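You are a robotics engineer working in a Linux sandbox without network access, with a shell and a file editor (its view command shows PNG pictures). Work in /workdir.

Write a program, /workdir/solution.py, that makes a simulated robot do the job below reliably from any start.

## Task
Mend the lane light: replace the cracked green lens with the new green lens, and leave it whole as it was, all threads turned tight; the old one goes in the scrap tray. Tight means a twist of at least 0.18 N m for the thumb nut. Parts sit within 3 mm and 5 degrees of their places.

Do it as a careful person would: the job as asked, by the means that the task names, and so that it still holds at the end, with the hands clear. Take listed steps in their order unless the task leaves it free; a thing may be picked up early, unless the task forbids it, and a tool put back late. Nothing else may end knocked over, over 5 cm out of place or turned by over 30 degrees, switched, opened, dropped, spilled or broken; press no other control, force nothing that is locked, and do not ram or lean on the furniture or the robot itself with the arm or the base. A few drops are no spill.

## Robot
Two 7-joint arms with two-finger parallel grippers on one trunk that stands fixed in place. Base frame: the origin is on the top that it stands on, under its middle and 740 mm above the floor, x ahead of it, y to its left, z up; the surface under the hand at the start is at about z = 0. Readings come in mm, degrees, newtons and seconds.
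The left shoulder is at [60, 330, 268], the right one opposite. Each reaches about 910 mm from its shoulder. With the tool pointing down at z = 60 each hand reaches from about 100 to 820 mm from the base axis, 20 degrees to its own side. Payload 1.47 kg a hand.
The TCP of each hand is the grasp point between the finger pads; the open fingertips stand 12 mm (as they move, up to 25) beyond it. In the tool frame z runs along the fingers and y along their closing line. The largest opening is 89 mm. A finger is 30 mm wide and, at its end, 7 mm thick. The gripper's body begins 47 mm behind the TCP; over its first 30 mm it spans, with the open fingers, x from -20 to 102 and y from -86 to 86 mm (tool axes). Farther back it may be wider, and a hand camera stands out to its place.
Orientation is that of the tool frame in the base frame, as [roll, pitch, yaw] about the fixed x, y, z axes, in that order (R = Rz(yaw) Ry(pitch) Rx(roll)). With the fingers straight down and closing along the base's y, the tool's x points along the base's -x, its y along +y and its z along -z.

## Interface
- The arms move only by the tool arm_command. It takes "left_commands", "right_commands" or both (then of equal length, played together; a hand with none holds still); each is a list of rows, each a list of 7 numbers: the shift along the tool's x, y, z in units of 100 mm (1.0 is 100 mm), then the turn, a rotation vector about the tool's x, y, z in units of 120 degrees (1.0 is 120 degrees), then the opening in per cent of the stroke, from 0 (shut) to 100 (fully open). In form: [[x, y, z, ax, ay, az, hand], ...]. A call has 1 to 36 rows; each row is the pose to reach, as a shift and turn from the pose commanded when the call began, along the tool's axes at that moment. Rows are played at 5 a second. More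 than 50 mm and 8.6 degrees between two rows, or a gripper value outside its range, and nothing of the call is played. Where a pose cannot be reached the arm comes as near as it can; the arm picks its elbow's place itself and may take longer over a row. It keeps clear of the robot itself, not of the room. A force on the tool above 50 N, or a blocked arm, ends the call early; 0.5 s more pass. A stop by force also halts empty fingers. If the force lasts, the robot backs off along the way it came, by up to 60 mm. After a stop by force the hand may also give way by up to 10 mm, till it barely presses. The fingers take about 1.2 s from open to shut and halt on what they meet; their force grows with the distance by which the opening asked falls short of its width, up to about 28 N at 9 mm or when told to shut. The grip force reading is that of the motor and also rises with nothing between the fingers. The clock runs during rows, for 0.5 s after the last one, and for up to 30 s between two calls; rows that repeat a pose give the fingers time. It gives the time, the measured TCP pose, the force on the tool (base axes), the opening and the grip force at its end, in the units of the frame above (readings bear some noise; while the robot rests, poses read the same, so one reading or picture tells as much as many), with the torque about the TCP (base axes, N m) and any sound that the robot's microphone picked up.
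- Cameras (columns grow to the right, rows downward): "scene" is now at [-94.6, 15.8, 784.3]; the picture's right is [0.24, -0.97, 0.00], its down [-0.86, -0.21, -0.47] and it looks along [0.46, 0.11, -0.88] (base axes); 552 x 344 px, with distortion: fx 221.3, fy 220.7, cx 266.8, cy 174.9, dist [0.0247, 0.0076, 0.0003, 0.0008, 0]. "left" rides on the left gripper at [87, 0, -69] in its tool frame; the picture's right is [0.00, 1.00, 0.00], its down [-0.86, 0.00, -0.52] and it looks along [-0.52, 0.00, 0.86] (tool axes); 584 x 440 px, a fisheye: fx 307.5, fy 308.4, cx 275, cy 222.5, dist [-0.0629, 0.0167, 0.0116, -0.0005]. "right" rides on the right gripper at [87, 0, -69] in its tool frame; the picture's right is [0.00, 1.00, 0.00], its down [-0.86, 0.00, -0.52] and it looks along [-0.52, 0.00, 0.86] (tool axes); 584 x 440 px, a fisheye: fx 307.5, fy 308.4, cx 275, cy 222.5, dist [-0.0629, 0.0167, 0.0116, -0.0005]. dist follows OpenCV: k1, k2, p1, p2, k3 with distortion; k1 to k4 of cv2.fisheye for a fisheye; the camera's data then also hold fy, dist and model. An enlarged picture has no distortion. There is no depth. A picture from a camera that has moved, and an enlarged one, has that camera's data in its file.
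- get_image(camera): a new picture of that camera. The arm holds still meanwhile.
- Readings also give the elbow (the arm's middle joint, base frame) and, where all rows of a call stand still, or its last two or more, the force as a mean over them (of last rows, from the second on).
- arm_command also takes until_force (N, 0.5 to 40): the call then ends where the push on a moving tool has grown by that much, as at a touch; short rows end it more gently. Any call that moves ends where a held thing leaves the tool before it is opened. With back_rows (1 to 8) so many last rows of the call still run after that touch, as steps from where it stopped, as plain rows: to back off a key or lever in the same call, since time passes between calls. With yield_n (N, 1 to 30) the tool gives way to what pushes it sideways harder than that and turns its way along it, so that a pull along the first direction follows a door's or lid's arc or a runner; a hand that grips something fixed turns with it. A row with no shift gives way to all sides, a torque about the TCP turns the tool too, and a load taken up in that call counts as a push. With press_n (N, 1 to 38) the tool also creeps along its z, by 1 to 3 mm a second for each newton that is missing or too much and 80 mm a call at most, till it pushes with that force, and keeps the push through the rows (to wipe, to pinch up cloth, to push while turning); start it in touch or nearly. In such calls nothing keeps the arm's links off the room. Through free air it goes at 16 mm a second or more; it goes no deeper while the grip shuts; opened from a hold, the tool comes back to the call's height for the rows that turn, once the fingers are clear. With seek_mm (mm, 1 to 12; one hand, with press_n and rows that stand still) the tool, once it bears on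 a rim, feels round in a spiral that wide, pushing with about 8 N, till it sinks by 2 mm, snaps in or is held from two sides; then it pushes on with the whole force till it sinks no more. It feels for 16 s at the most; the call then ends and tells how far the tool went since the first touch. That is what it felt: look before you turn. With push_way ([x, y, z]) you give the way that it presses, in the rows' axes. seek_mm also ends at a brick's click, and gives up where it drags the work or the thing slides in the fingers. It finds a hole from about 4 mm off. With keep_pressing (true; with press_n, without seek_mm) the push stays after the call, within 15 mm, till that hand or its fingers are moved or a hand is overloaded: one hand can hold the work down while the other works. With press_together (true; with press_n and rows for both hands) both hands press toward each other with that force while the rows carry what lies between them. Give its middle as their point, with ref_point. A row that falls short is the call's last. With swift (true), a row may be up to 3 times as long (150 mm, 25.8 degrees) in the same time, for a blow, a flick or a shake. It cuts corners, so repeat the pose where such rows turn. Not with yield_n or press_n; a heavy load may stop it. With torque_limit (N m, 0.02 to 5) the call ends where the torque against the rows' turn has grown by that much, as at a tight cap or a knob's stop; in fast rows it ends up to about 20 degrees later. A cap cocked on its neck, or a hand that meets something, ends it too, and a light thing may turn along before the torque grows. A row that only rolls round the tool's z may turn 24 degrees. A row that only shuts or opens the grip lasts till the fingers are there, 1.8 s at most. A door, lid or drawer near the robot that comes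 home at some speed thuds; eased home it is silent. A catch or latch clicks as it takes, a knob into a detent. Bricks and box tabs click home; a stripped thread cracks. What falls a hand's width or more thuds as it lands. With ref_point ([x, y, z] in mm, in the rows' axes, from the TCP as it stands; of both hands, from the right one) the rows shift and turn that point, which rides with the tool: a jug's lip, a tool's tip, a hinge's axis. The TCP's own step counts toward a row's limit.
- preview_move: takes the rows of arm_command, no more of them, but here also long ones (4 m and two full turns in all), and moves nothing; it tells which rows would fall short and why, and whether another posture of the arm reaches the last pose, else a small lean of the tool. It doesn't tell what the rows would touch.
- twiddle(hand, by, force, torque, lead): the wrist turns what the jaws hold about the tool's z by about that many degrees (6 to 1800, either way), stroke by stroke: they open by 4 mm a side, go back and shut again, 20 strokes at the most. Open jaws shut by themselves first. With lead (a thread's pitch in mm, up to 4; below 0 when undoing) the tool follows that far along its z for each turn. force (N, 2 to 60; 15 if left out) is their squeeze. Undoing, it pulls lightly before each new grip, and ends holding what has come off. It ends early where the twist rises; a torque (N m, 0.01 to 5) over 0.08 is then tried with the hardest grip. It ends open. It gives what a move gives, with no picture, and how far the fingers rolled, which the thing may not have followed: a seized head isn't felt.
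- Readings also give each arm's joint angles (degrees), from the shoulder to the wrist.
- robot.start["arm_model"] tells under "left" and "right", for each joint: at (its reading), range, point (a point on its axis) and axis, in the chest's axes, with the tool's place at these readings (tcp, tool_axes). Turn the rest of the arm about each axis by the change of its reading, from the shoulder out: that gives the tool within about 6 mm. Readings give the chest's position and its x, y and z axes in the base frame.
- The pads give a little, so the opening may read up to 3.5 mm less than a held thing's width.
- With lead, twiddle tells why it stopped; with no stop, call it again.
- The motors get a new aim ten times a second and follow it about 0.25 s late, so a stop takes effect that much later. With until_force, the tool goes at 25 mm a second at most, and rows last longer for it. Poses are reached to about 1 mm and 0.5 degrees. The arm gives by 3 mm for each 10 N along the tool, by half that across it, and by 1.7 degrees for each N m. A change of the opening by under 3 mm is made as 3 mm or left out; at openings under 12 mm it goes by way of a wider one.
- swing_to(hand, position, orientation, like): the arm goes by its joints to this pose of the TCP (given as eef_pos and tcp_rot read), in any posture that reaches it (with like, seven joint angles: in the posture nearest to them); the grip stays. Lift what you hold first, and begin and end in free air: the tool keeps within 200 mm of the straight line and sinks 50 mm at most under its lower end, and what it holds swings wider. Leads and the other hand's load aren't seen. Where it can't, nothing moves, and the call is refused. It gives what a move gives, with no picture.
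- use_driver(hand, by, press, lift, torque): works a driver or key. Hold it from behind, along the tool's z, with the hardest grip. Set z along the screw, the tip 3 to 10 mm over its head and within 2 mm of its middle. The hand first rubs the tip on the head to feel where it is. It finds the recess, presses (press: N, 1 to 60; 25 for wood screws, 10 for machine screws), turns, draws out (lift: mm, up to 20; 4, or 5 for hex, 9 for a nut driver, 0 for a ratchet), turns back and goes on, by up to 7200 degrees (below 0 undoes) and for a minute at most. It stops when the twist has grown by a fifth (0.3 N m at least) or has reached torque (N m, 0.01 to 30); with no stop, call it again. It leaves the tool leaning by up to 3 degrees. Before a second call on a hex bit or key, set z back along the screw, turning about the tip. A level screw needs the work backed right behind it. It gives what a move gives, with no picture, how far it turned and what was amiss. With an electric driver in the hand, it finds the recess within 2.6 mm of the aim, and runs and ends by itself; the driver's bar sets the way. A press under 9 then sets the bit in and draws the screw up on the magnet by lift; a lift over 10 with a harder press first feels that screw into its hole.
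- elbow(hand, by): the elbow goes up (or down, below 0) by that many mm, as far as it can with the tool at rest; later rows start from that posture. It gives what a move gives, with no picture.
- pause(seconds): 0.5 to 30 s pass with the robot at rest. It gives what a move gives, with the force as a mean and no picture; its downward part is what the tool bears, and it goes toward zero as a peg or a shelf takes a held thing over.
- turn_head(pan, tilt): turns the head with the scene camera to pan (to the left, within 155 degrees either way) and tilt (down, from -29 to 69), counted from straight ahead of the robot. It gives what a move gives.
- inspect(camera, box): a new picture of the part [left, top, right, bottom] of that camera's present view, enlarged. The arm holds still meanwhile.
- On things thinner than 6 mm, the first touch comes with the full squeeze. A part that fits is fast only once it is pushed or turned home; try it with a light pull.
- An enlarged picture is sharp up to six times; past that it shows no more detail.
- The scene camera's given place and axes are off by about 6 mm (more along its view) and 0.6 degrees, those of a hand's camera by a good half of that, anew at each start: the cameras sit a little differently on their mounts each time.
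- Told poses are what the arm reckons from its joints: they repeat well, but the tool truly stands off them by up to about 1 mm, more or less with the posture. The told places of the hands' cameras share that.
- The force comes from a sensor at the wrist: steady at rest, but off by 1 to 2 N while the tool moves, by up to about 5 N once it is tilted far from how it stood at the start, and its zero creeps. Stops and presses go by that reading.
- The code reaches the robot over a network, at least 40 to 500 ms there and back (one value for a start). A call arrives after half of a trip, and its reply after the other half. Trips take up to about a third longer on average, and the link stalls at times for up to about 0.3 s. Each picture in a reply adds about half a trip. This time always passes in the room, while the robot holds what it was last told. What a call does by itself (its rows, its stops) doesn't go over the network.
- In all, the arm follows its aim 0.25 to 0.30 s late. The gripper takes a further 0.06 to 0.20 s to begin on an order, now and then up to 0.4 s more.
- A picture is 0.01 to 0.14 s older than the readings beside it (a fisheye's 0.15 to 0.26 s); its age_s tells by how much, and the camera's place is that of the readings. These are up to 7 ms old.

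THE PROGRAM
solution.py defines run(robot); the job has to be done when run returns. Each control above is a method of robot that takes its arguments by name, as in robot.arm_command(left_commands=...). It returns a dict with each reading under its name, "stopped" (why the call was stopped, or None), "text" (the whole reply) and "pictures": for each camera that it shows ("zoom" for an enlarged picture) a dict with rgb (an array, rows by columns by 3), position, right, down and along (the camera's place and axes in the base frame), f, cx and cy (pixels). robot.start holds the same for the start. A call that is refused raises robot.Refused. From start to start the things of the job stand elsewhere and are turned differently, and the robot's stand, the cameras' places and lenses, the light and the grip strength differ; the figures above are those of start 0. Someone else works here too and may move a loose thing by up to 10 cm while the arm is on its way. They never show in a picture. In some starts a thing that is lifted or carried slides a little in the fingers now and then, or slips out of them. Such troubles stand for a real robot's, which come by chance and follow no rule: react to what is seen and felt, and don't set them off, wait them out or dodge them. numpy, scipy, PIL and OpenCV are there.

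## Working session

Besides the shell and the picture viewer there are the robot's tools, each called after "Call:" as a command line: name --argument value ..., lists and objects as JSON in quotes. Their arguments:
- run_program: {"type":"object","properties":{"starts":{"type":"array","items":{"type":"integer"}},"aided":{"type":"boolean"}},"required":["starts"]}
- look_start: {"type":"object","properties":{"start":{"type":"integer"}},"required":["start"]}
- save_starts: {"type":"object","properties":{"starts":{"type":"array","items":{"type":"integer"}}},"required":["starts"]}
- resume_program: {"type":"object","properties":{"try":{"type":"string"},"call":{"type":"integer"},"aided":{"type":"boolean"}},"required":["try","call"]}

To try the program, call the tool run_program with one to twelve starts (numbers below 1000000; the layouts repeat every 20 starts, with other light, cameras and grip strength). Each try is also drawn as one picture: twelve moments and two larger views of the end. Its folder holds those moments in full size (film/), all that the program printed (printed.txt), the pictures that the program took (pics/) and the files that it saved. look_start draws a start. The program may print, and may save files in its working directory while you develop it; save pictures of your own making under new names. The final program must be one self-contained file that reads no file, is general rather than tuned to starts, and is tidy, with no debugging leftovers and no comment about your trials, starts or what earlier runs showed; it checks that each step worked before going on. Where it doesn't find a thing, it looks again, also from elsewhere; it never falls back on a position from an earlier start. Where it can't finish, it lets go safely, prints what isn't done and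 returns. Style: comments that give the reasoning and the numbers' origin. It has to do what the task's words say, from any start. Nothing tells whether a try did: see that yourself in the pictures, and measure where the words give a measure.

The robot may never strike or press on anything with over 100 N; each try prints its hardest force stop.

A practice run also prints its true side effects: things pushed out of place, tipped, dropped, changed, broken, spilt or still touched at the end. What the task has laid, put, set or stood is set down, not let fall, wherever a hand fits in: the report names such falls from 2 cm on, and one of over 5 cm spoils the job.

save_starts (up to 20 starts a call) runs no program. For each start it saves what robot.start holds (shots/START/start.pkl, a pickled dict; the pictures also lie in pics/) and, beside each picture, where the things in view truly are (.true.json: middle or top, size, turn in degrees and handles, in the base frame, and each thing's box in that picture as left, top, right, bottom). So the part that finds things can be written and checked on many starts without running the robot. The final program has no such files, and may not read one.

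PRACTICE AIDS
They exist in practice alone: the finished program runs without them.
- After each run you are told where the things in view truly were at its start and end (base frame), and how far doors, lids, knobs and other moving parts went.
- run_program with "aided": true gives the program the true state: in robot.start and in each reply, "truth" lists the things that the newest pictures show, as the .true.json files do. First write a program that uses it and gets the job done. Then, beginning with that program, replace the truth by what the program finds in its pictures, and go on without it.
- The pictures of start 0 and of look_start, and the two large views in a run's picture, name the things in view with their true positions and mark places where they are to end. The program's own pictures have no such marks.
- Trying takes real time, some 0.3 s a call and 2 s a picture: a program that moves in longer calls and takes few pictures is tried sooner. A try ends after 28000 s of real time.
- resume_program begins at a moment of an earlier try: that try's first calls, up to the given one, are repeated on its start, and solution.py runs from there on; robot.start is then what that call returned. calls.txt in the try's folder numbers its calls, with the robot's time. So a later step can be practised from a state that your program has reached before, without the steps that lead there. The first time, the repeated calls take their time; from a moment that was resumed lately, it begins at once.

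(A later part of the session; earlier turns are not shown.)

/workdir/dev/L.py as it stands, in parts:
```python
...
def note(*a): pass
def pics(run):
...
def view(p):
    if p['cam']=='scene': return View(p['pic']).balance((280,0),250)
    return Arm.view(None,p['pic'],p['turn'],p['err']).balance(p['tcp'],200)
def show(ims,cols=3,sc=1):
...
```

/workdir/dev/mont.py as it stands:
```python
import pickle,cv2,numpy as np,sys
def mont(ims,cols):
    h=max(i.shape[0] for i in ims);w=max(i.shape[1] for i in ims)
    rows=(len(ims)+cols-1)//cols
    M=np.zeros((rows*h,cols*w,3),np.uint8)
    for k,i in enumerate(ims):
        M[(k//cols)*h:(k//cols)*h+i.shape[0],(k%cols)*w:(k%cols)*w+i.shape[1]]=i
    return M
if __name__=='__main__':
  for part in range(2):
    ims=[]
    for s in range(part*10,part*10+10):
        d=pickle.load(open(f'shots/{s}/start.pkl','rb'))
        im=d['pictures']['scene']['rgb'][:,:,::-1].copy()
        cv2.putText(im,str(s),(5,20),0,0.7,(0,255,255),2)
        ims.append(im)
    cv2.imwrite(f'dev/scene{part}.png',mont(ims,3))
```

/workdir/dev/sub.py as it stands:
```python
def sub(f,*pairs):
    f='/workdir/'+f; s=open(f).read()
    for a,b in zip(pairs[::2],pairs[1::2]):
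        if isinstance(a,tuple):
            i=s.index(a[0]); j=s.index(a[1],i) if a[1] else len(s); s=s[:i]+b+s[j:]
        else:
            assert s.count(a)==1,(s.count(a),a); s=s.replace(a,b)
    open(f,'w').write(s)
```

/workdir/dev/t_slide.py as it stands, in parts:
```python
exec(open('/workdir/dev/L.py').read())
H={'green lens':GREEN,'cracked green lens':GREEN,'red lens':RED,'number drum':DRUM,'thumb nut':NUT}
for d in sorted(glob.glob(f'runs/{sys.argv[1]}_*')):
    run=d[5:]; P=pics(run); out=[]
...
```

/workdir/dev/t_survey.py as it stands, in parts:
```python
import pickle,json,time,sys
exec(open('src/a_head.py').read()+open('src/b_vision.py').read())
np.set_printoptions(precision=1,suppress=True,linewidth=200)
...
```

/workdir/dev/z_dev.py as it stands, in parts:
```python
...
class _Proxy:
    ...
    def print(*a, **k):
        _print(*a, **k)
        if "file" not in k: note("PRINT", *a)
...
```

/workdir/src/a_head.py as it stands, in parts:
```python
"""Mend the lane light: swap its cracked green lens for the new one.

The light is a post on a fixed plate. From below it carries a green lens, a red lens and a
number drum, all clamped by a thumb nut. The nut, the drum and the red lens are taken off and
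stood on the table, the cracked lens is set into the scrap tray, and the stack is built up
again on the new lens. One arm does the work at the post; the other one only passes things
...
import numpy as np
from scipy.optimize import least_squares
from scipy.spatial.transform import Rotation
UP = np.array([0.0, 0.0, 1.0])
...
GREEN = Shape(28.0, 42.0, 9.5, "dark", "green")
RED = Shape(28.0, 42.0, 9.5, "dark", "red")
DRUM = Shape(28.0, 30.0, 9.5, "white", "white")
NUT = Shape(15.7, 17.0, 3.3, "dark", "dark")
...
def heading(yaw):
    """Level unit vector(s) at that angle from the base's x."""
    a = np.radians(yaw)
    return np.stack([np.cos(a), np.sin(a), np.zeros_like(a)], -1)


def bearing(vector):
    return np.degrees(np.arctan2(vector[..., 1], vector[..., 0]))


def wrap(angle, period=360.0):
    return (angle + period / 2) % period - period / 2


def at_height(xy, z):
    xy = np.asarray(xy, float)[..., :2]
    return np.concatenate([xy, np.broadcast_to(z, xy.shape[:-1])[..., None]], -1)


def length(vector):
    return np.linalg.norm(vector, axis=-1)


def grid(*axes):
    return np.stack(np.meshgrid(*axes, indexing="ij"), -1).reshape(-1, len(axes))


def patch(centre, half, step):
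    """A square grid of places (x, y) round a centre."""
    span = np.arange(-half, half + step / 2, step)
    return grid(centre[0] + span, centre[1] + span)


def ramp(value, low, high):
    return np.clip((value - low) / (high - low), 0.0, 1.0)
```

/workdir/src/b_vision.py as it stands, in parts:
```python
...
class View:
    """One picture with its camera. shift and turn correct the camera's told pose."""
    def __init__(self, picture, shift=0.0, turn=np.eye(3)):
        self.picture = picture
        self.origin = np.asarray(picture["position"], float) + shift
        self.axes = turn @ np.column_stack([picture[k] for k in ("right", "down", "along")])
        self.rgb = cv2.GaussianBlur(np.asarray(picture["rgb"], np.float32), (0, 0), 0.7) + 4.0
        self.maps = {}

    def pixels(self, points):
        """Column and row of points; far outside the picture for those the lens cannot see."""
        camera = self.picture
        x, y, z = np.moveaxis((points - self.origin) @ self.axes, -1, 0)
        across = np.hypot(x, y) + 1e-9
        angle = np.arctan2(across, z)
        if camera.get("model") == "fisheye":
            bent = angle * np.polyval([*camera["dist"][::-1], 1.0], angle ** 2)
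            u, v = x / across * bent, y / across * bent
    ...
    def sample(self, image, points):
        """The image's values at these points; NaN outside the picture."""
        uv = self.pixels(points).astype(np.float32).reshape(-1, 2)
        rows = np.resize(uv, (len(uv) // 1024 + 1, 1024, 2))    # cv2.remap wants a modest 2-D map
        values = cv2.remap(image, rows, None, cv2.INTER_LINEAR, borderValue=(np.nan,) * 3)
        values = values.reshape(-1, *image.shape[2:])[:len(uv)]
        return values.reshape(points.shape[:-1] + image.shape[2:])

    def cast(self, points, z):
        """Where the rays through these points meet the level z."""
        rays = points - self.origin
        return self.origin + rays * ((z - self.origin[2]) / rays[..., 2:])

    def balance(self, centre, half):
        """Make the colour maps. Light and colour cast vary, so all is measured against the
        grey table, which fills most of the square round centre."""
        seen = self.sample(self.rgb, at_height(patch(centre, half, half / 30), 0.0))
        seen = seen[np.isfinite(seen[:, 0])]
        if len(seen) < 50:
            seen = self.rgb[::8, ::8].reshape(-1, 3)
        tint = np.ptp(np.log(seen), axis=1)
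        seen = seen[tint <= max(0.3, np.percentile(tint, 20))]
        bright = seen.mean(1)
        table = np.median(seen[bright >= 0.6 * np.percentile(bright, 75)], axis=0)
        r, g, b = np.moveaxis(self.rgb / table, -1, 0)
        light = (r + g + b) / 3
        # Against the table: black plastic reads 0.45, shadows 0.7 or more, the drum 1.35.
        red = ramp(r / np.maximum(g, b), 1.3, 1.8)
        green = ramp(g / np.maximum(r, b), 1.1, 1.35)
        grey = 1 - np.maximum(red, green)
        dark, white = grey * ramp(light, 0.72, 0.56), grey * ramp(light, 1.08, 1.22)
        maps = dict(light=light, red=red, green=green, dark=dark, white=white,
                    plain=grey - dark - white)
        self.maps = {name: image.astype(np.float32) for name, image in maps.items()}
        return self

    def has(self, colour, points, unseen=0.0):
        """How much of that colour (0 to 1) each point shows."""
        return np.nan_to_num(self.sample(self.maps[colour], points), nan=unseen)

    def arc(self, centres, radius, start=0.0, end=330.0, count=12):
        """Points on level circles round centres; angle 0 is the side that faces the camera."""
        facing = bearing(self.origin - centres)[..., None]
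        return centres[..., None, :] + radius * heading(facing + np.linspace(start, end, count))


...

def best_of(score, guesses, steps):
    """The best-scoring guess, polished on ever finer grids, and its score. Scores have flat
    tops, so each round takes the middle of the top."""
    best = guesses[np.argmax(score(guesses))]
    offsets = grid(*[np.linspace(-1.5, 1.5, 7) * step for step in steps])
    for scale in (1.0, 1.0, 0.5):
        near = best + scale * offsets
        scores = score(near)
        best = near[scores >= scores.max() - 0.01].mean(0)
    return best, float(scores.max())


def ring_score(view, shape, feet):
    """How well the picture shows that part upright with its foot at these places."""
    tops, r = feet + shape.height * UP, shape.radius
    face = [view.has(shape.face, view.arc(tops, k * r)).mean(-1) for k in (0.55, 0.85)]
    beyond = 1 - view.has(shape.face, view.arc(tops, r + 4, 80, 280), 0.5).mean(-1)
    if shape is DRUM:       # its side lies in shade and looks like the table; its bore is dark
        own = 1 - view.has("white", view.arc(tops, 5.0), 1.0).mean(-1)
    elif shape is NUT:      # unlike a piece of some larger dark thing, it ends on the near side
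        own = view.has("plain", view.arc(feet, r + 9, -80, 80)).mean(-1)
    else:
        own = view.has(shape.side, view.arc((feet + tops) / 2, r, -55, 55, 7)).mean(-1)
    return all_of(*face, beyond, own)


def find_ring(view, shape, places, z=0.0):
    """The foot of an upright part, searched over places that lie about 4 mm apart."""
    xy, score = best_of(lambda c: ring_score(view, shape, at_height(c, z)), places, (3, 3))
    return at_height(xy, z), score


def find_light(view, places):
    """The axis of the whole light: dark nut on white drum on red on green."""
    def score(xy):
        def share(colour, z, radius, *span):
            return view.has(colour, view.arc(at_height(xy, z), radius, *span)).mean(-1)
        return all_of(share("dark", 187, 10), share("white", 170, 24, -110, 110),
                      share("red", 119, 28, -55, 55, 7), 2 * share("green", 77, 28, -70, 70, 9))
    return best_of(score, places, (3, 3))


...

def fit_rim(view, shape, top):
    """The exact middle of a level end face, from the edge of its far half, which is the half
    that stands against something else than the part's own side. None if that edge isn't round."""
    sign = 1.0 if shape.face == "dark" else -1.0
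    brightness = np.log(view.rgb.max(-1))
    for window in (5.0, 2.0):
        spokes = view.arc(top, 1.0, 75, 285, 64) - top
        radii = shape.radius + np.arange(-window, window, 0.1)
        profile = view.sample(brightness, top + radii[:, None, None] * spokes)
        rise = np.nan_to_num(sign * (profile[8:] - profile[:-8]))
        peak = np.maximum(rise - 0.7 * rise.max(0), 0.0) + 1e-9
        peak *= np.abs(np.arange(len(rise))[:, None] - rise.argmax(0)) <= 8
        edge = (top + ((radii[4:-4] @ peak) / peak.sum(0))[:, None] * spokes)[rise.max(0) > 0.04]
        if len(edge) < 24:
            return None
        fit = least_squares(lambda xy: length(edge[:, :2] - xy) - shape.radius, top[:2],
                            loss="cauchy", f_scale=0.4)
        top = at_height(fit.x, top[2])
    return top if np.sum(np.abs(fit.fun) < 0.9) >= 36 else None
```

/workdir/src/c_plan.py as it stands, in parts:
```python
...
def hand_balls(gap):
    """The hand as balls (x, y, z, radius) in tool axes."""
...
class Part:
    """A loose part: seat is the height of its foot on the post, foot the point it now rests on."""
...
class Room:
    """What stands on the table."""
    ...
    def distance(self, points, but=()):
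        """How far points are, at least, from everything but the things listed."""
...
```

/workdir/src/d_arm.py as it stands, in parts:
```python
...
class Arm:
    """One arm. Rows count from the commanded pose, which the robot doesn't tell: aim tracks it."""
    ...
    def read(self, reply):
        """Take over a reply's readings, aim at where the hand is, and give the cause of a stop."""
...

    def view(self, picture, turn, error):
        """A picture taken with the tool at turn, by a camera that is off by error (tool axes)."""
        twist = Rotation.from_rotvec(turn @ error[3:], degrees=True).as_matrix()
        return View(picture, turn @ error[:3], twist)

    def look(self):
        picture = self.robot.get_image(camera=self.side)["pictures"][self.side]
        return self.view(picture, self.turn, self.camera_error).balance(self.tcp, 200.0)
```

```bash
cd /workdir && grep -E "truth number|sight number" runs/011_start11/log.txt | cut -c1-100; cp -r src dev/src_v1 && python - <<'E'
exec(open('/workdir/dev/sub.py').read())
sub('src/a_head.py','"white", "white")','"white", "blue")',
'''def grid(''','''def unit(vector):
    return vector / (length(vector)[..., None] + 1e-9)


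def grid(''')
sub('src/b_vision.py',
('    def cast','    def balance'),'',
('        # Against the table','        self.maps = {name'),'''        red = ramp(r / np.maximum(g, b), 1.3, 1.8)
        green = ramp(g / np.maximum(r, b), 1.1, 1.35)
        blue = ramp(b / np.maximum(r, g), 1.1, 1.35)
        grey = 1 - np.maximum(red, green)
        # Against the table, black plastic reads 0.45 and shadows 0.7 or more. The drum reads
        # 1.2 to 1.35, but only against the table right round it, which shares its shade.
        around = median_filter(light[::12, ::12], 17)
        around = cv2.resize(around, light.shape[::-1])
        maps = dict(light=light, red=red, green=green, blue=blue,
                    dark=grey * ramp(light, 0.72, 0.56),
                    white=grey * ramp(light / np.clip(around, 0.7, 1.0), 1.05, 1.16))
''',
('def best_of','def find_light'),'''def best_of(score, guesses, steps):
    """The best-scoring guess, polished on ever finer grids, and its score. Scores have flat
    tops, so each round takes the middle of the top."""
    best = guesses[np.argmax(score(guesses))]
    offsets = grid(*[np.unique(np.linspace(-1.5, 1.5, 7) * step) for step in steps])
    for scale in (1.0, 1.0, 0.5, 0.25):
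        near = best + scale * offsets
        scores = score(near)
        best = np.average(near, axis=0, weights=ramp(scores, scores.max() - 0.01, scores.max()))
    return best, float(scores.max())


class Ring:
    """A part as a view would show it, for many guesses at its centre and axis."""

    def __init__(self, view, shape, centres, axes):
        self.view, self.shape, self.centres = view, shape, centres[:, None]
        eye = view.origin - centres
        along = np.sum(eye * axes, -1, keepdims=True)
        across = eye - along * axes
        # Heights count toward the end that faces the camera, angles from the side that does.
        self.axes = (np.copysign(1.0, along) * axes)[:, None]
        self.front = unit(across)[:, None]
        self.flank = np.cross(self.axes, self.front)
        self.horizon = np.arccos(shape.radius / np.maximum(length(across), shape.radius))[:, None]
        self.face_seen = ramp((np.abs(along[:, 0]) - shape.height / 2) / length(eye), 0.05, 0.3)
        self.side_seen = ramp((length(across) - shape.radius) / length(eye), 0.05, 0.3)

    def spokes(self, angles):
        return np.cos(angles)[..., None] * self.front + np.sin(angles)[..., None] * self.flank

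    def points(self, height, radius, angles):
        return self.centres + height * self.axes + radius * self.spokes(angles)

    def colours(self):
        """How well the end face and the side show their colours."""
        shape, r, h = self.shape, self.shape.radius, self.shape.height
        face = np.hstack([self.points(h / 2, k * r, np.arange(0, 6.2, 0.7)) for k in (0.55, 0.85)])
        front = self.horizon * np.linspace(-0.7, 0.7, 11)
        side = np.hstack([self.points(k * h, r, front) for k in (-0.15, 0.15)])
        face, side = self.view.has(shape.face, face).mean(1), self.view.has(shape.side, side).mean(1)
        if shape is DRUM:       # what of it lies in shade looks like the table, but for the ink
            return np.maximum(self.face_seen * face, self.side_seen * ramp(side, 0.0, 0.15))
        return (1 - self.face_seen * (1 - face)) * (1 - self.side_seen * (1 - side))

    def edges(self, width):
        """How much the colour changes across the part's edges, within width mm of them."""
        shape, r, half = self.shape, self.shape.radius, self.shape.height / 2
        spread = np.linspace(-0.9, 0.9, 14)
        front, back = self.horizon * spread, np.pi + (np.pi - self.horizon) * spread
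        arcs = [(half, r, front, self.horizon[:, 0] / 1.5), (-half, r, front, self.side_seen),
                (half, r, back, 1.5 * self.face_seen),
                (half, shape.bore, np.pi * spread, self.face_seen)]
        if shape in (GREEN, RED):       # a lens has a black rim, 4 mm high, at each end
            arcs += [(k * (half - 4), r, front, self.side_seen / 2) for k in (-1, 1)]
        lines = [(self.points(height, radius, angles), self.spokes(angles + np.pi / 2), weight)
                 for height, radius, angles, weight in arcs]
        flanks = np.hstack([self.points(k * half, r, self.horizon * (-1, 1)) for k in spread[::3]])
        lines.append((flanks, self.axes, self.side_seen))
        total = 0.0
        for points, tangents, weight in lines:
            rays = points - self.view.origin
            pixel = length(rays)[..., None] / self.view.picture["f"]
            step = np.maximum(width, 1.3 * pixel) * unit(np.cross(rays, tangents))
            one, other = self.view.sample(self.view.rgb, np.stack([points + step, points - step]))
            change = np.nan_to_num(np.max(np.abs(one - other) / (one + other), -1))
            total += weight * np.tanh(change / (0.07 if shape is DRUM else 0.18)).mean(1)
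        return total / sum(weight for _, _, weight in lines)


def find_ring(view, shape, feet, may_lie=False):
    """A part that stands, or lies, on one of these points (about 4 mm apart): the point under
    its centre, its axis and the score."""
    def axes(poses):        # poses are the foot, 1 for lying, and the bearing of a lying axis
        return np.where(poses[..., 3:4] > 0.5, heading(poses[..., 4]), UP)

    def ring(poses):
        rise = np.where(poses[:, 3:4] > 0.5, shape.radius, shape.height / 2)
        return Ring(view, shape, poses[:, :3] + rise * UP, axes(poses))

    def score(poses):
        guess = ring(poses)
        return np.sqrt(guess.colours()) * guess.edges(2.5)

    def share(radius):
        points = view.arc(feet + 0.6 * shape.height * UP, radius * shape.radius)
        return np.maximum(view.has(shape.face, points), view.has(shape.side, points)).mean(-1)

    # Only blobs of the right colour and size are worth the full test.
    likely = feet[np.argsort(share(1.8) - share(0.6))[:500]]
    found = []
    for lying, yaws, yaw_step in [(0, [0], 0), (1, range(0, 180, 15), 6)][:1 + may_lie]:
        guesses = np.array([(*foot, lying, yaw) for foot in likely for yaw in yaws])
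        pose, best = best_of(score, guesses, (3, 3, 0, 0, yaw_step))
        pose, _ = best_of(lambda poses: ring(poses).edges(0.8), pose[None],
                          (0.8, 0.8, 0, 0, yaw_step / 4))
        found.append((pose[:3], axes(pose), best))
    return max(found, key=lambda one: one[2])


''',
('def fit_rim',None),'''def numeral(view, centre, axis):
    """The drum's best-seen numeral: the way it faces, and its picture laid flat."""
    front = unit(np.cross(axis, np.cross(view.origin - centre, axis)))
    angles = np.radians(np.arange(-80.0, 81.0))[:, None]
    spokes = np.cos(angles) * front + np.sin(angles) * np.cross(axis, front)
    points = centre + np.arange(13.0, -13.5, -0.5)[:, None, None] * axis + DRUM.radius * spokes
    # There is a numeral every 90 degrees, 22 degrees wide, so one lies within 45 of the front.
    ink = view.has("blue", points).mean(0)
    column = 30 + np.argmax(np.convolve(ink * np.cos(angles[:, 0]), np.ones(23), "same")[30:-30])
    near = np.arange(column - 15, column + 16)
    column = int(round(np.average(near, weights=ink[near] + 1e-6)))
    return spokes[column], view.has("light", points[:, column - 15:column + 16])


def same_way_up(picture, other):
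    """Whether two pictures of a numeral match better as they are than with one upside down."""
    core = other[3:-3, 3:-3]
    straight, turned = (cv2.matchTemplate(picture, each.copy(), cv2.TM_CCOEFF_NORMED).max()
                        for each in (core, core[::-1, ::-1]))
    note("numeral", straight, turned)
    return straight >= turned
''')
sub('src/a_head.py','from scipy.optimize','from scipy.ndimage import median_filter\nfrom scipy.optimize')
E
cat > dev/t_ring.py <<'E'
exec(open('/workdir/dev/L.py').read())
H={'green lens':GREEN,'cracked green lens':GREEN,'red lens':RED,'number drum':DRUM,'thumb nut':NUT}
res={k:[] for k in H}
for d in sorted(glob.glob(f'runs/{sys.argv[1]}')):
    run=d[5:]; P=pics(run); known={}
    for i,(n,p) in enumerate(P.items()):
        known.update(p['T'])
        low=p['cam']!='scene' and p['tcp'][2]<150 and p['tcp'][2]>90
        if not low and i%4: continue
        v=view(p); pos=lambda k:np.array(known[k].get('centre',known[k].get('top')))
        if 'leaflet' not in known: continue
        parts={k:Part(k,s,0,'table',pos(k)-s.height/2*UP) for k,s in H.items()}
        room=Room([np.array([60,330.,268]),np.array([60,-330.,268])],list(parts.values())); room.light=pos('red lens')[:2] if i<5 else room.light if 0 else None
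        room.light=np.array(list(P.values())[0]['T']['red lens']['centre'][:2])
        room.tray=np.array([*pos('scrap tray')[:2],known['scrap tray']['yaw']]); y=known['leaflet']['yaw']; room.leaflet=np.array([*(pos('leaflet')[:2]-96.5*heading(y+90)[:2]),y])
        for k,s in H.items():
            if k[0]=='c': continue
            feet=at_height(patch(p['tcp'],300,4),0.); feet=feet[room.distance(feet,[parts[k]])>0]
            c=pos(k); uv=v.pixels(c); vis=k in p['T'] and c[2]<30 and 30<uv[0]<550 and 30<uv[1]<250 and length(c[:2]-p['tcp'][:2])<280 and length(c-p['tcp'])>60
            ts=None
            if vis:
                f,a,ts=find_ring(v,s,feet[length(feet[:,:2]-c[:2])<30],True); e=length(f[:2]-c[:2]) if a[2]>.5 else 99
            if c[2]>30 and length(c-p['tcp'])<60: continue
            t0=time.time(); f,a,fs=find_ring(v,s,feet[length(v.pixels(feet)-uv)>20] if c[2]>30 else feet[length(feet[:,:2]-c[:2])>60],True)
            res[k].append((run,n,ts,e if vis else None,fs,low,f,a))
print(time.time()-t0)
for k,r in res.items():
    if not r: continue
    for low in (True,False):
        t=sorted([(round(x[2],2),x[0][9:],x[1]) for x in r if x[2] is not None and x[5]==low]); e=np.array([x[3] for x in r if x[2] is not None and x[5]==low])
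        print(k,low,len(t),'true low',t[:4],'med',t[len(t)//2][0],'err',np.percentile(e,[50,90,100]))
    print('   false',sorted([(round(x[4],2),x[0][9:],x[1],x[6][:2].round().tolist(),int(x[7][2])) for x in r])[::-1][:5])
E
time python dev/t_ring.py '011_start[0-7]'
```

```text
[9]       truth number drum [310.0, -170.0, 155.0] -90.0 0
[268]       truth number drum [310.0, -170.0, 247.0] -90.0 0
[290]       truth number drum [185.0, -44.0, 15.0] -90.0 0
[434] sight number drum [182.01 -46.23   0.  ] 0.73
[445]       truth number drum [185.0, -45.0, 247.0] -90.0 0
[449]       truth number drum [310.0, -172.0, 214.0] -85.0 0
[466]       truth number drum [311.0, -170.0, 155.0] -85.0 0<string>:241: RuntimeWarning: invalid value encountered in divide
Traceback (most recent call last):
  File "/workdir/dev/t_ring.py", line 18, in <module>
    feet=at_height(patch(p['tcp'],300,4),0.); feet=feet[room.distance(feet,[parts[k]])>0]
                   ~~~~~^^^^^^^^^^^^^^^^
  File "<string>", line 81, in patch
TypeError: 'NoneType' object is not subscriptable

real	0m44.563s
user	0m42.354s
sys	0m3.383s
```

```bash
cd /workdir && cat src/*.py | sed -n 241p; sed -i "s/if not low and i%4: continue/if (not low and i%4) or p['cam']=='scene': continue/" dev/t_ring.py; time python -W error dev/t_ring.py '011_start[0]' 2>&1 | tail -12
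```

```text
        return total / sum(weight for _, _, weight in lines)
Traceback (most recent call last):
  File "<string>", line 11, in pics
ResourceWarning: unclosed file <_io.TextIOWrapper name='runs/011_start0/log.txt' mode='r' encoding='UTF-8'>
Traceback (most recent call last):
  File "/workdir/dev/t_ring.py", line 24, in <module>
    t0=time.time(); f,a,fs=find_ring(v,s,feet[length(v.pixels(feet)-uv)>20] if c[2]>30 else feet[length(feet[:,:2]-c[:2])>60],True)
                           ~~~~~~~~~^^^^^^^^^^^^^^^^^^^^^^^^^^^^^^^^^^^^^^^^^^^^^^^^^^^^^^^^^^^^^^^^^^^^^^^^^^^^^^^^^^^^^^^^^^^^^^^
  File "<string>", line 267, in find_ring
  File "<string>", line 177, in best_of
  File "<string>", line 256, in score
  File "<string>", line 241, in edges
RuntimeWarning: invalid value encountered in divide
real	0m6.919s
user	0m6.733s
sys	0m0.530s
```

```bash
cd /workdir && python - <<'E'
exec(open('/workdir/dev/sub.py').read())
sub('src/b_vision.py','total / sum(weight for _, _, weight in lines)','total / np.maximum(sum(weight for _, _, weight in lines), 1.0)')
E
export OMP_NUM_THREADS=1; (python dev/t_ring.py '011_start[0234]' > /tmp/a.txt &  python dev/t_ring.py '011_start1?' > /tmp/b.txt; wait); cat /tmp/a.txt /tmp/b.txt
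```

```text
0.2715117931365967
green lens True 8 true low [(0.91, '2', 98), (0.93, '2', 67), (0.97, '0', 67), (0.97, '3', 106)] med 0.97 err [0.94 1.69 2.62]
green lens False 8 true low [(0.4, '3', 81), (0.65, '2', 22), (0.91, '3', 22), (0.93, '2', 53)] med 0.94 err [1.29 3.62 4.65]
   false [(0.79, '3', 81, [199.0, -298.0], 0), (0.75, '4', 96, [233.0, 38.0], 0), (0.75, '0', 81, [146.0, 254.0], 0), (0.68, '2', 158, [300.0, -144.0], 0), (0.65, '3', 132, [112.0, -263.0], 0)]
red lens True 4 true low [(0.94, '2', 98), (0.97, '2', 118), (0.97, '4', 128), (0.98, '0', 116)] med 0.97 err [0.97 1.04 1.06]
red lens False 3 true low [(0.61, '2', 82), (0.94, '0', 81), (0.99, '4', 118)] med 0.94 err [ 4.07 80.01 99.  ]
   false [(0.74, '2', 102, [59.0, 114.0], 0), (0.68, '3', 132, [191.0, -360.0], 0), (0.62, '4', 118, [136.0, -30.0], 0), (0.62, '4', 108, [139.0, -19.0], 0), (0.62, '0', 101, [167.0, -96.0], 0)]
number drum True 23 true low [(0.85, '0', 97), (0.86, '3', 106), (0.87, '3', 128), (0.9, '2', 98)] med 0.94 err [0.81 4.05 6.32]
number drum False 2 true low [(0.88, '0', 81), (0.97, '4', 155)] med 0.97 err [1.29 1.41 1.44]
   false [(0.83, '0', 101, [243.0, 56.0], 0), (0.81, '3', 132, [417.0, -412.0], 1), (0.78, '2', 102, [332.0, -70.0], 0), (0.73, '2', 67, [118.0, -270.0], 1), (0.69, '4', 108, [120.0, 31.0], 0)]
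thumb nut True 7 true low [(0.69, '2', 98), (0.94, '0', 155), (0.94, '2', 137), (0.94, '2', 158)] med 0.94 err [ 1.47 40.74 99.  ]
thumb nut False 10 true low [(0.53, '2', 82), (0.83, '4', 96), (0.88, '3', 91), (0.89, '3', 140)] med 0.93 err [ 2.43 99.   99.  ]
   false [(0.92, '0', 135, [184.0, -267.0], 0), (0.91, '4', 147, [606.0, 634.0], 0), (0.91, '3', 67, [40.0, -260.0], 0), (0.9, '2', 158, [197.0, -194.0], 0), (0.89, '0', 116, [80.0, 54.0], 0)]
0.27668046951293945
green lens True 4 true low [(0.98, '10', 102), (0.98, '11', 67), (0.98, '11', 99), (0.98, '14', 100)] med 0.98 err [1.76 2.2  2.24]
green lens False 4 true low [(0.83, '14', 82), (0.91, '11', 22), (0.93, '14', 22), (0.98, '11', 53)] med 0.93 err [0.68 1.31 1.51]
   false [(0.8, '14', 82, [199.0, -346.0], 0), (0.77, '11', 81, [162.0, -314.0], 0), (0.71, '10', 82, [157.0, -15.0], 0), (0.68, '10', 162, [346.0, -177.0], 0), (0.65, '14', 139, [285.0, -251.0], 0)]
red lens True 5 true low [(0.98, '10', 123), (0.98, '11', 124), (0.98, '14', 120), (0.99, '11', 118)] med 0.98 err [0.67 1.17 1.49]Traceback (most recent call last):
  File "/workdir/dev/t_ring.py", line 31, in <module>
    print(k,low,len(t),'true low',t[:4],'med',t[len(t)//2][0],'err',np.percentile(e,[50,90,100]))
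                                              ~^^^^^^^^^^^
IndexError: list index out of range
```

```bash
cd /workdir && python - <<'E'
exec(open('/workdir/dev/sub.py').read())
sub('src/b_vision.py','''        self.maps = {}
''','''        self.maps = {}
        self.blockers = []      # balls (centre, radius) that hide what lies behind them

    def sees(self, points):
        seen = np.isfinite(self.sample(self.rgb, points)[:, 0])
        rays = unit(points - self.origin)
        for centre, radius in self.blockers:
            seen &= length(np.cross(rays, centre - self.origin)) > radius
        return seen
''','''    # Only blobs of''','''    feet = feet[view.sees(feet + shape.height / 2 * UP)]
    if len(feet) == 0:
        return None, None, 0.0
    # Only blobs of''','''        found.append((pose[:3], axes(pose), best))''','''        found.append((pose[:3], axes(pose), best - 0.03 * lying))      # in doubt, it stands''')
sub('src/d_arm.py',('    def view(self',None),'''    def look(self):
        picture = self.robot.get_image(camera=self.side)["pictures"][self.side]
        shift, twist = self.camera_error.reshape(2, 3) @ self.turn.T
        view = View(picture, shift, Rotation.from_rotvec(twist, degrees=True).as_matrix())
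        balls = [ball for ball in hand_balls(self.gap) if ball[2] > -50]      # the fingers
        if self.opening == 0:
            balls.append(np.array([0.0, 0.0, 15.0, 0.6 * self.gap]))         # and what they hold
        view.blockers = [(self.tcp + self.turn @ ball[:3], ball[3] + 7) for ball in balls]
        return view.balance(self.tcp, 200.0)
''')
sub('dev/L.py',"    return Arm.view(None,p['pic'],p['turn'],p['err']).balance(p['tcp'],200)","""    return fake(p).look()
def fake(p):
    from types import SimpleNamespace as N
    a=Arm.__new__(Arm); a.side=p['cam']; a.robot=N(get_image=lambda camera:{'pictures':{camera:p['pic']}})
    a.turn,a.tcp,a.gap,a.camera_error=p['turn'],p['tcp'],p['gap'],p['err']; a.opening=0 if a.gap<57 else a.gap
    return a""")
s=open('dev/t_ring.py').read()
s=s.replace("or p['cam']=='scene': continue","or p['cam']=='scene' or p['turn'][2,2]>-.9 or p['tcp'][2]<90: continue").replace("        print(k,low,len(t)","        if t: print(k,low,len(t)").replace("i%4","i%2")
open('dev/t_ring.py','w').write(s)
E
export OMP_NUM_THREADS=1; (python dev/t_ring.py '011_start[0234]' > /tmp/a.txt &  python dev/t_ring.py '011_start1?' > /tmp/b.txt; wait); cat /tmp/a.txt /tmp/b.txt
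```

```text
0.2431941032409668
green lens True 3 true low [(0.93, '2', 67), (0.97, '0', 67), (0.98, '4', 74)] med 0.97 err [0.41 0.81 0.91]
green lens False 14 true low [(0.15, '2', 38), (0.35, '3', 13), (0.65, '2', 22), (0.88, '2', 13)] med 0.95 err [1.03 2.79 3.18]
   false [(0.65, '2', 158, [300.0, -144.0], 0), (0.59, '0', 116, [291.0, -31.0], 0), (0.32, '0', 135, [347.0, -24.0], 0), (0.28, '4', 138, [142.0, -39.0], 0), (0.24, '4', 147, [196.0, 653.0], 0)]
red lens True 3 true low [(0.97, '2', 118), (0.97, '4', 128), (0.98, '0', 116)] med 0.97 err [0.96 1.04 1.06]
red lens False 1 true low [(0.97, '0', 86)] med 0.97 err [1.54 1.54 1.54]
   false [(0.55, '4', 221, [303.0, 49.0], 1), (0.55, '4', 211, [304.0, 49.0], 1), (0.55, '4', 181, [316.0, 46.0], 1), (0.55, '4', 171, [304.0, 49.0], 1), (0.54, '4', 191, [316.0, 46.0], 1)]
number drum True 18 true low [(0.92, '2', 118), (0.93, '4', 205), (0.94, '4', 186), (0.94, '4', 196)] med 0.95 err [0.76 1.37 2.59]
number drum False 12 true low [(0.41, '0', 126), (0.86, '2', 128), (0.91, '2', 87), (0.97, '4', 155)] med 0.99 err [ 2.05  2.74 17.41]
   false [(0.6, '4', 96, [-114.0, 96.0], 1), (0.6, '2', 137, [-165.0, 10.0], 0), (0.58, '4', 128, [-56.0, 99.0], 0), (0.58, '2', 118, [-66.0, -104.0], 0), (0.56, '4', 138, [178.0, -141.0], 1)]
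thumb nut True 6 true low [(0.94, '0', 155), (0.94, '2', 137), (0.94, '2', 158), (0.96, '2', 67)] med 0.96 err [1.03 1.75 1.89]
thumb nut False 14 true low [(0.79, '4', 96), (0.88, '3', 91), (0.88, '3', 118), (0.89, '3', 140)] med 0.93 err [ 2.53  4.14 99.  ]
   false [(0.83, '4', 96, [-134.0, 81.0], 0), (0.81, '0', 155, [-7.0, -448.0], 0), (0.76, '4', 128, [-52.0, 60.0], 0), (0.7, '2', 158, [-75.0, -180.0], 0), (0.7, '0', 135, [-77.0, -141.0], 0)]
0.2549283504486084
green lens True 1 true low [(0.98, '11', 67)] med 0.98 err [0.65 0.65 0.65]
green lens False 7 true low [(0.9, '14', 13), (0.91, '11', 22), (0.93, '14', 22), (0.94, '11', 13)] med 0.94 err [1.29 2.37 3.24]
   false [(0.69, '14', 139, [315.0, -262.0], 0), (0.65, '10', 162, [346.0, -177.0], 0), (0.4, '10', 123, [271.0, -234.0], 1), (0.28, '14', 89, [214.0, -98.0], 0), (0.22, '14', 149, [321.0, 71.0], 0)]
red lens True 5 true low [(0.98, '10', 123), (0.98, '11', 124), (0.98, '14', 120), (0.99, '11', 118)] med 0.98 err [0.67 1.17 1.49]
   false [(0.54, '11', 179, [291.0, -105.0], 0), (0.53, '11', 153, [329.0, 74.0], 0), (0.51, '14', 169, [277.0, 76.0], 0), (0.5, '10', 172, [361.0, -157.0], 0), (0.48, '10', 162, [336.0, -296.0], 0)]
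number drum True 3 true low [(0.95, '10', 142), (0.96, '11', 153), (0.97, '14', 139)] med 0.96 err [1.35 1.64 1.71]
number drum False 3 true low [(0.95, '11', 88), (0.95, '14', 89), (0.95, '14', 130)] med 0.95 err [1.54 2.38 2.59]
   false [(0.76, '10', 172, [-90.0, 2.0], 0), (0.61, '14', 120, [-163.0, 6.0], 0), (0.56, '14', 130, [276.0, 34.0], 0), (0.55, '11', 88, [269.0, 51.0], 1), (0.52, '14', 67, [68.0, 69.0], 0)]
thumb nut True 5 true low [(0.91, '14', 159), (0.93, '11', 173), (0.94, '10', 162), (0.94, '10', 177)] med 0.94 err [1.72 2.55 2.62]
thumb nut False 4 true low [(0.6, '11', 140), (0.91, '10', 172), (0.94, '10', 152), (0.95, '10', 89)] med 0.94 err [ 2.09 70.19 99.  ]
   false [(0.92, '11', 173, [612.0, -69.0], 0), (0.79, '11', 153, [-113.0, 203.0], 0), (0.78, '10', 67, [364.0, -432.0], 0), (0.68, '14', 67, [-4.0, 80.0], 1), (0.65, '10', 177, [-1.0, -145.0], 1)]
```

```bash
cd /workdir && python - <<'E'
exec(open('/workdir/dev/sub.py').read())
sub('src/b_vision.py','def numeral(','''def find_held(view, shape, centre, axis, turn):
    """A part between the fingers, near where it should be: its centre, its tilt and the score.
    It can slide along the tool's x and z, and tilt about the closing line."""
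    def ring(slides):
        axes = Rotation.from_rotvec(slides[:, 2:] * turn[:, 1], degrees=True).apply(axis)
        return Ring(view, shape, centre + slides[:, :2] @ turn.T[::2], axes)

    guesses = grid(range(-12, 13, 2), range(-12, 13, 2), np.arange(-20.0, 21.0, 5.0))
    slide, _ = best_of(lambda slides: ring(slides).edges(1.5), guesses, (1, 1, 2))
    slide, score = best_of(lambda slides: ring(slides).edges(0.5), slide[None], (0.5, 0.5, 1))
    return centre + slide[:2] @ turn.T[::2], slide[2], score


def numeral(''')
E
cat > dev/t_held.py <<'E'
exec(open('/workdir/dev/L.py').read())
H={'green lens':GREEN,'red lens':RED,'number drum':DRUM,'thumb nut':NUT}
res={k:[] for k in H}; rng=np.random.default_rng(0); N=[]
def note(*a): N.append(a[1:])
for d in sorted(glob.glob(f'runs/{sys.argv[1]}')):
    run=d[5:]; P=pics(run); ref=None
    for n,p in P.items():
        if p['cam']=='scene' or p['tcp'][2]<150: continue
        for k,s in H.items():
            if k in p['T'] and length(np.array(p['T'][k]['centre'])-p['tcp'])<35 and abs(p['gap']-2*s.radius)<5:
                c=np.array(p['T'][k]['centre']); v=view(p); t0=time.time()
                l=p['turn'].T@(c-p['tcp']); l[1]=0; l[[0,2]]+=rng.uniform(-8,8,2)
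                f,tilt,sc=find_held(v,s,p['tcp']+p['turn']@l,UP,p['turn'])
                e=f-c; res[k].append((e@unit(p['turn'][:,0]*[1,1,0]),e[2],tilt,sc,p['T'][k]['tilt']))
                if length(e)>2.5 or abs(tilt)>3: print(run,n,k,np.array(res[k][-1]))
                if s is DRUM:
                    w,im=numeral(v,f,UP)
                    if ref is None: ref=im
                    else: same_way_up(im,ref); N[-1]+=(wrap(bearing(w)-p['T'][k]['yaw']-45,90),)
print(time.time()-t0)
for k,r in res.items():
    r=np.array(r); print(k,len(r),'mean',r.mean(0),'sd',r.std(0),'minscore',r[:,3].min())
print(np.array(N).T)
E
python dev/t_held.py '011_*'
```

```text
011_start0 38 thumb nut [-6.59 -4.72 -4.23  0.75  0.  ]
011_start0 40 thumb nut [-6.32 -3.98 -4.56  0.78  0.  ]
011_start0 53 number drum [3.25 3.61 2.09 0.71 0.  ]
011_start0 161 thumb nut [-6.88 -5.4  -4.33  0.73  0.  ]
011_start0 165 thumb nut [-6.87 -4.32 -4.03  0.73  0.  ]
011_start10 38 thumb nut [-4.   -1.92 -2.78  0.81  0.  ]
011_start10 40 thumb nut [-4.07 -1.49 -3.58  0.82  0.  ]
011_start10 53 number drum [1.29 2.73 0.96 0.82 0.  ]
011_start10 183 thumb nut [-4.84 -2.29 -4.88  0.79  0.  ]
011_start10 187 thumb nut [-6.84 -4.15 -4.4   0.79  0.  ]
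011_start11 38 thumb nut [-4.48 -2.48 -3.44  0.82  0.  ]
011_start11 40 thumb nut [-6.19 -3.84 -3.92  0.81  0.  ]
011_start11 140 red lens [-1.16 -1.05 -3.06  0.81  0.  ]
011_start11 179 thumb nut [-5.19 -2.93 -3.24  0.84  0.  ]
011_start11 183 thumb nut [-8.59 -7.49 -4.27  0.79  0.  ]
011_start14 38 thumb nut [-4.97 -3.28 -3.97  0.82  0.  ]
011_start14 40 thumb nut [-5.46 -4.02 -3.66  0.83  0.  ]
011_start14 165 thumb nut [-7.16 -6.25 -4.51  0.82  0.  ]
011_start14 169 thumb nut [-5.5  -4.01  0.09  0.75  0.  ]
011_start2 38 thumb nut [-4.48 -1.91 -2.59  0.78  0.  ]
011_start2 40 thumb nut [-4.04 -2.7  -2.98  0.78  0.  ]
011_start2 124 red lens [-2.42 -1.37 -0.84  0.85  0.  ]
011_start2 164 thumb nut [-6.94 -4.19 -5.27  0.73  0.  ]
011_start2 168 thumb nut [-7.17 -5.04 -6.21  0.72  0.  ]
011_start3 38 thumb nut [-6.91 -4.78 -2.26  0.74  1.  ]
011_start3 69 red lens [-1.84 -2.53 -0.29  0.84  0.  ]
011_start4 45 thumb nut [-7.82 -6.12 -5.83  0.78  0.  ]
011_start4 47 thumb nut [-7.38 -6.33 -5.49  0.81  0.  ]
011_start5 49 thumb nut [-8.3  -6.32 -4.51  0.81  0.  ]
011_start5 51 thumb nut [-5.72 -4.42 -3.53  0.84  0.  ]
011_start6 38 thumb nut [-3.8  -2.23 -3.66  0.74  1.  ]
011_start6 40 thumb nut [-4.78 -2.87 -3.65  0.79  1.  ]
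011_start6 53 number drum [0.19 0.9  9.19 0.75 0.  ]
011_start7 38 thumb nut [-4.82 -4.15 -3.96  0.81  0.  ]
011_start7 40 thumb nut [-6.19 -5.02 -4.81  0.82  0.  ]
011_start7 122 red lens [-2.75 -2.03  0.09  0.84  0.  ]
011_start7 161 thumb nut [-5.42 -3.7  -4.2   0.86  0.  ]
011_start7 165 thumb nut [-6.92 -4.45 -6.21  0.77  0.  ]
011_start8 38 thumb nut [-6.71 -5.68 -6.49  0.75  0.  ]
011_start8 40 thumb nut [-6.46 -4.69 -5.66  0.74  0.  ]
011_start9 38 thumb nut [-5.66 -2.83 -2.85  0.77  0.  ]
011_start9 40 thumb nut [-6.96 -4.04 -4.02  0.83  0.  ]
011_start9 53 number drum [0.63 2.55 0.54 0.88 0.  ]
0.10486888885498047
green lens 14 mean [-0.99  0.4   0.33  0.88  0.  ] sd [0.63 0.43 0.63 0.03 0.  ] minscore 0.779006942096333
red lens 24 mean [-1.38 -0.9  -1.13  0.85  0.  ] sd [0.64 0.69 1.11 0.03 0.  ] minscore 0.8010788146678486
number drum 37 mean [0.04 0.68 0.32 0.82 0.  ] sd [0.93 0.97 1.62 0.06 0.  ] minscore 0.6487800083110019
thumb nut 36 mean [-5.88 -4.02 -4.01  0.78  0.11] sd [1.46 1.51 1.37 0.04 0.31] minscore 0.6435079332292603
[[ 0.89  0.88  0.72  0.93  0.85  0.86  0.99  0.99  0.97  1.    0.99  0.98  0.99  0.98  0.99  1.    0.96  0.96  0.96  0.99  0.99  0.99  1.    0.98  0.99]
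 [ 0.77  0.79  0.79  0.79  0.78  0.78  0.83  0.79  0.84  0.84  0.85  0.85  0.84  0.87  0.85  0.85  0.82  0.83  0.8   0.79  0.69  0.69  0.71  0.85  0.5 ]
 [-2.35 -1.39 -2.19 -0.35 -1.   -0.11 -1.54 -2.29 -2.25 -1.4  -1.21 -1.51 -0.07 -0.17  0.2  -1.84  0.03  0.3   0.39 -1.06 -1.01  1.02  1.49 -0.46 -1.9 ]]
```

```bash
cd /workdir && python - <<'E'
exec(open('/workdir/dev/L.py').read())
ims=[]
for run,n in (('011_start7',165),('011_start11',40),('011_start5',51),('011_start7',25),('011_start14',104),('011_start2',102)):
    P=pics(run); n=min(P,key=lambda k:abs(k-n)); p=P[n]; v=view(p)
    if 'thumb nut' not in p['T']: continue
    c=np.array(p['T']['thumb nut']['centre'])
    uv=v.pixels(c); h=int(max(14,30*308/length(c-v.origin))); k=500/(2*h)
    M=np.array([[k,0,250-k*uv[0]],[0,k,250-k*uv[1]]]); im=cv2.warpAffine(np.clip(p['pic']['rgb']*2.2,0,255).astype(np.uint8),M,(500,500),flags=cv2.INTER_CUBIC)
    for z,r in ((8.5,15.7),(-8.5,15.7),(8.5,3.3)):
        for q in v.pixels(v.arc(c+z*UP,r,0,350,36)): cv2.circle(im,tuple(np.round(250+k*(q-uv)).astype(int).tolist()),1,(0,255,0),-1)
    ims.append((im,f'{run} {n}'))
show(ims,3)
E
```

```text
(no output)
```

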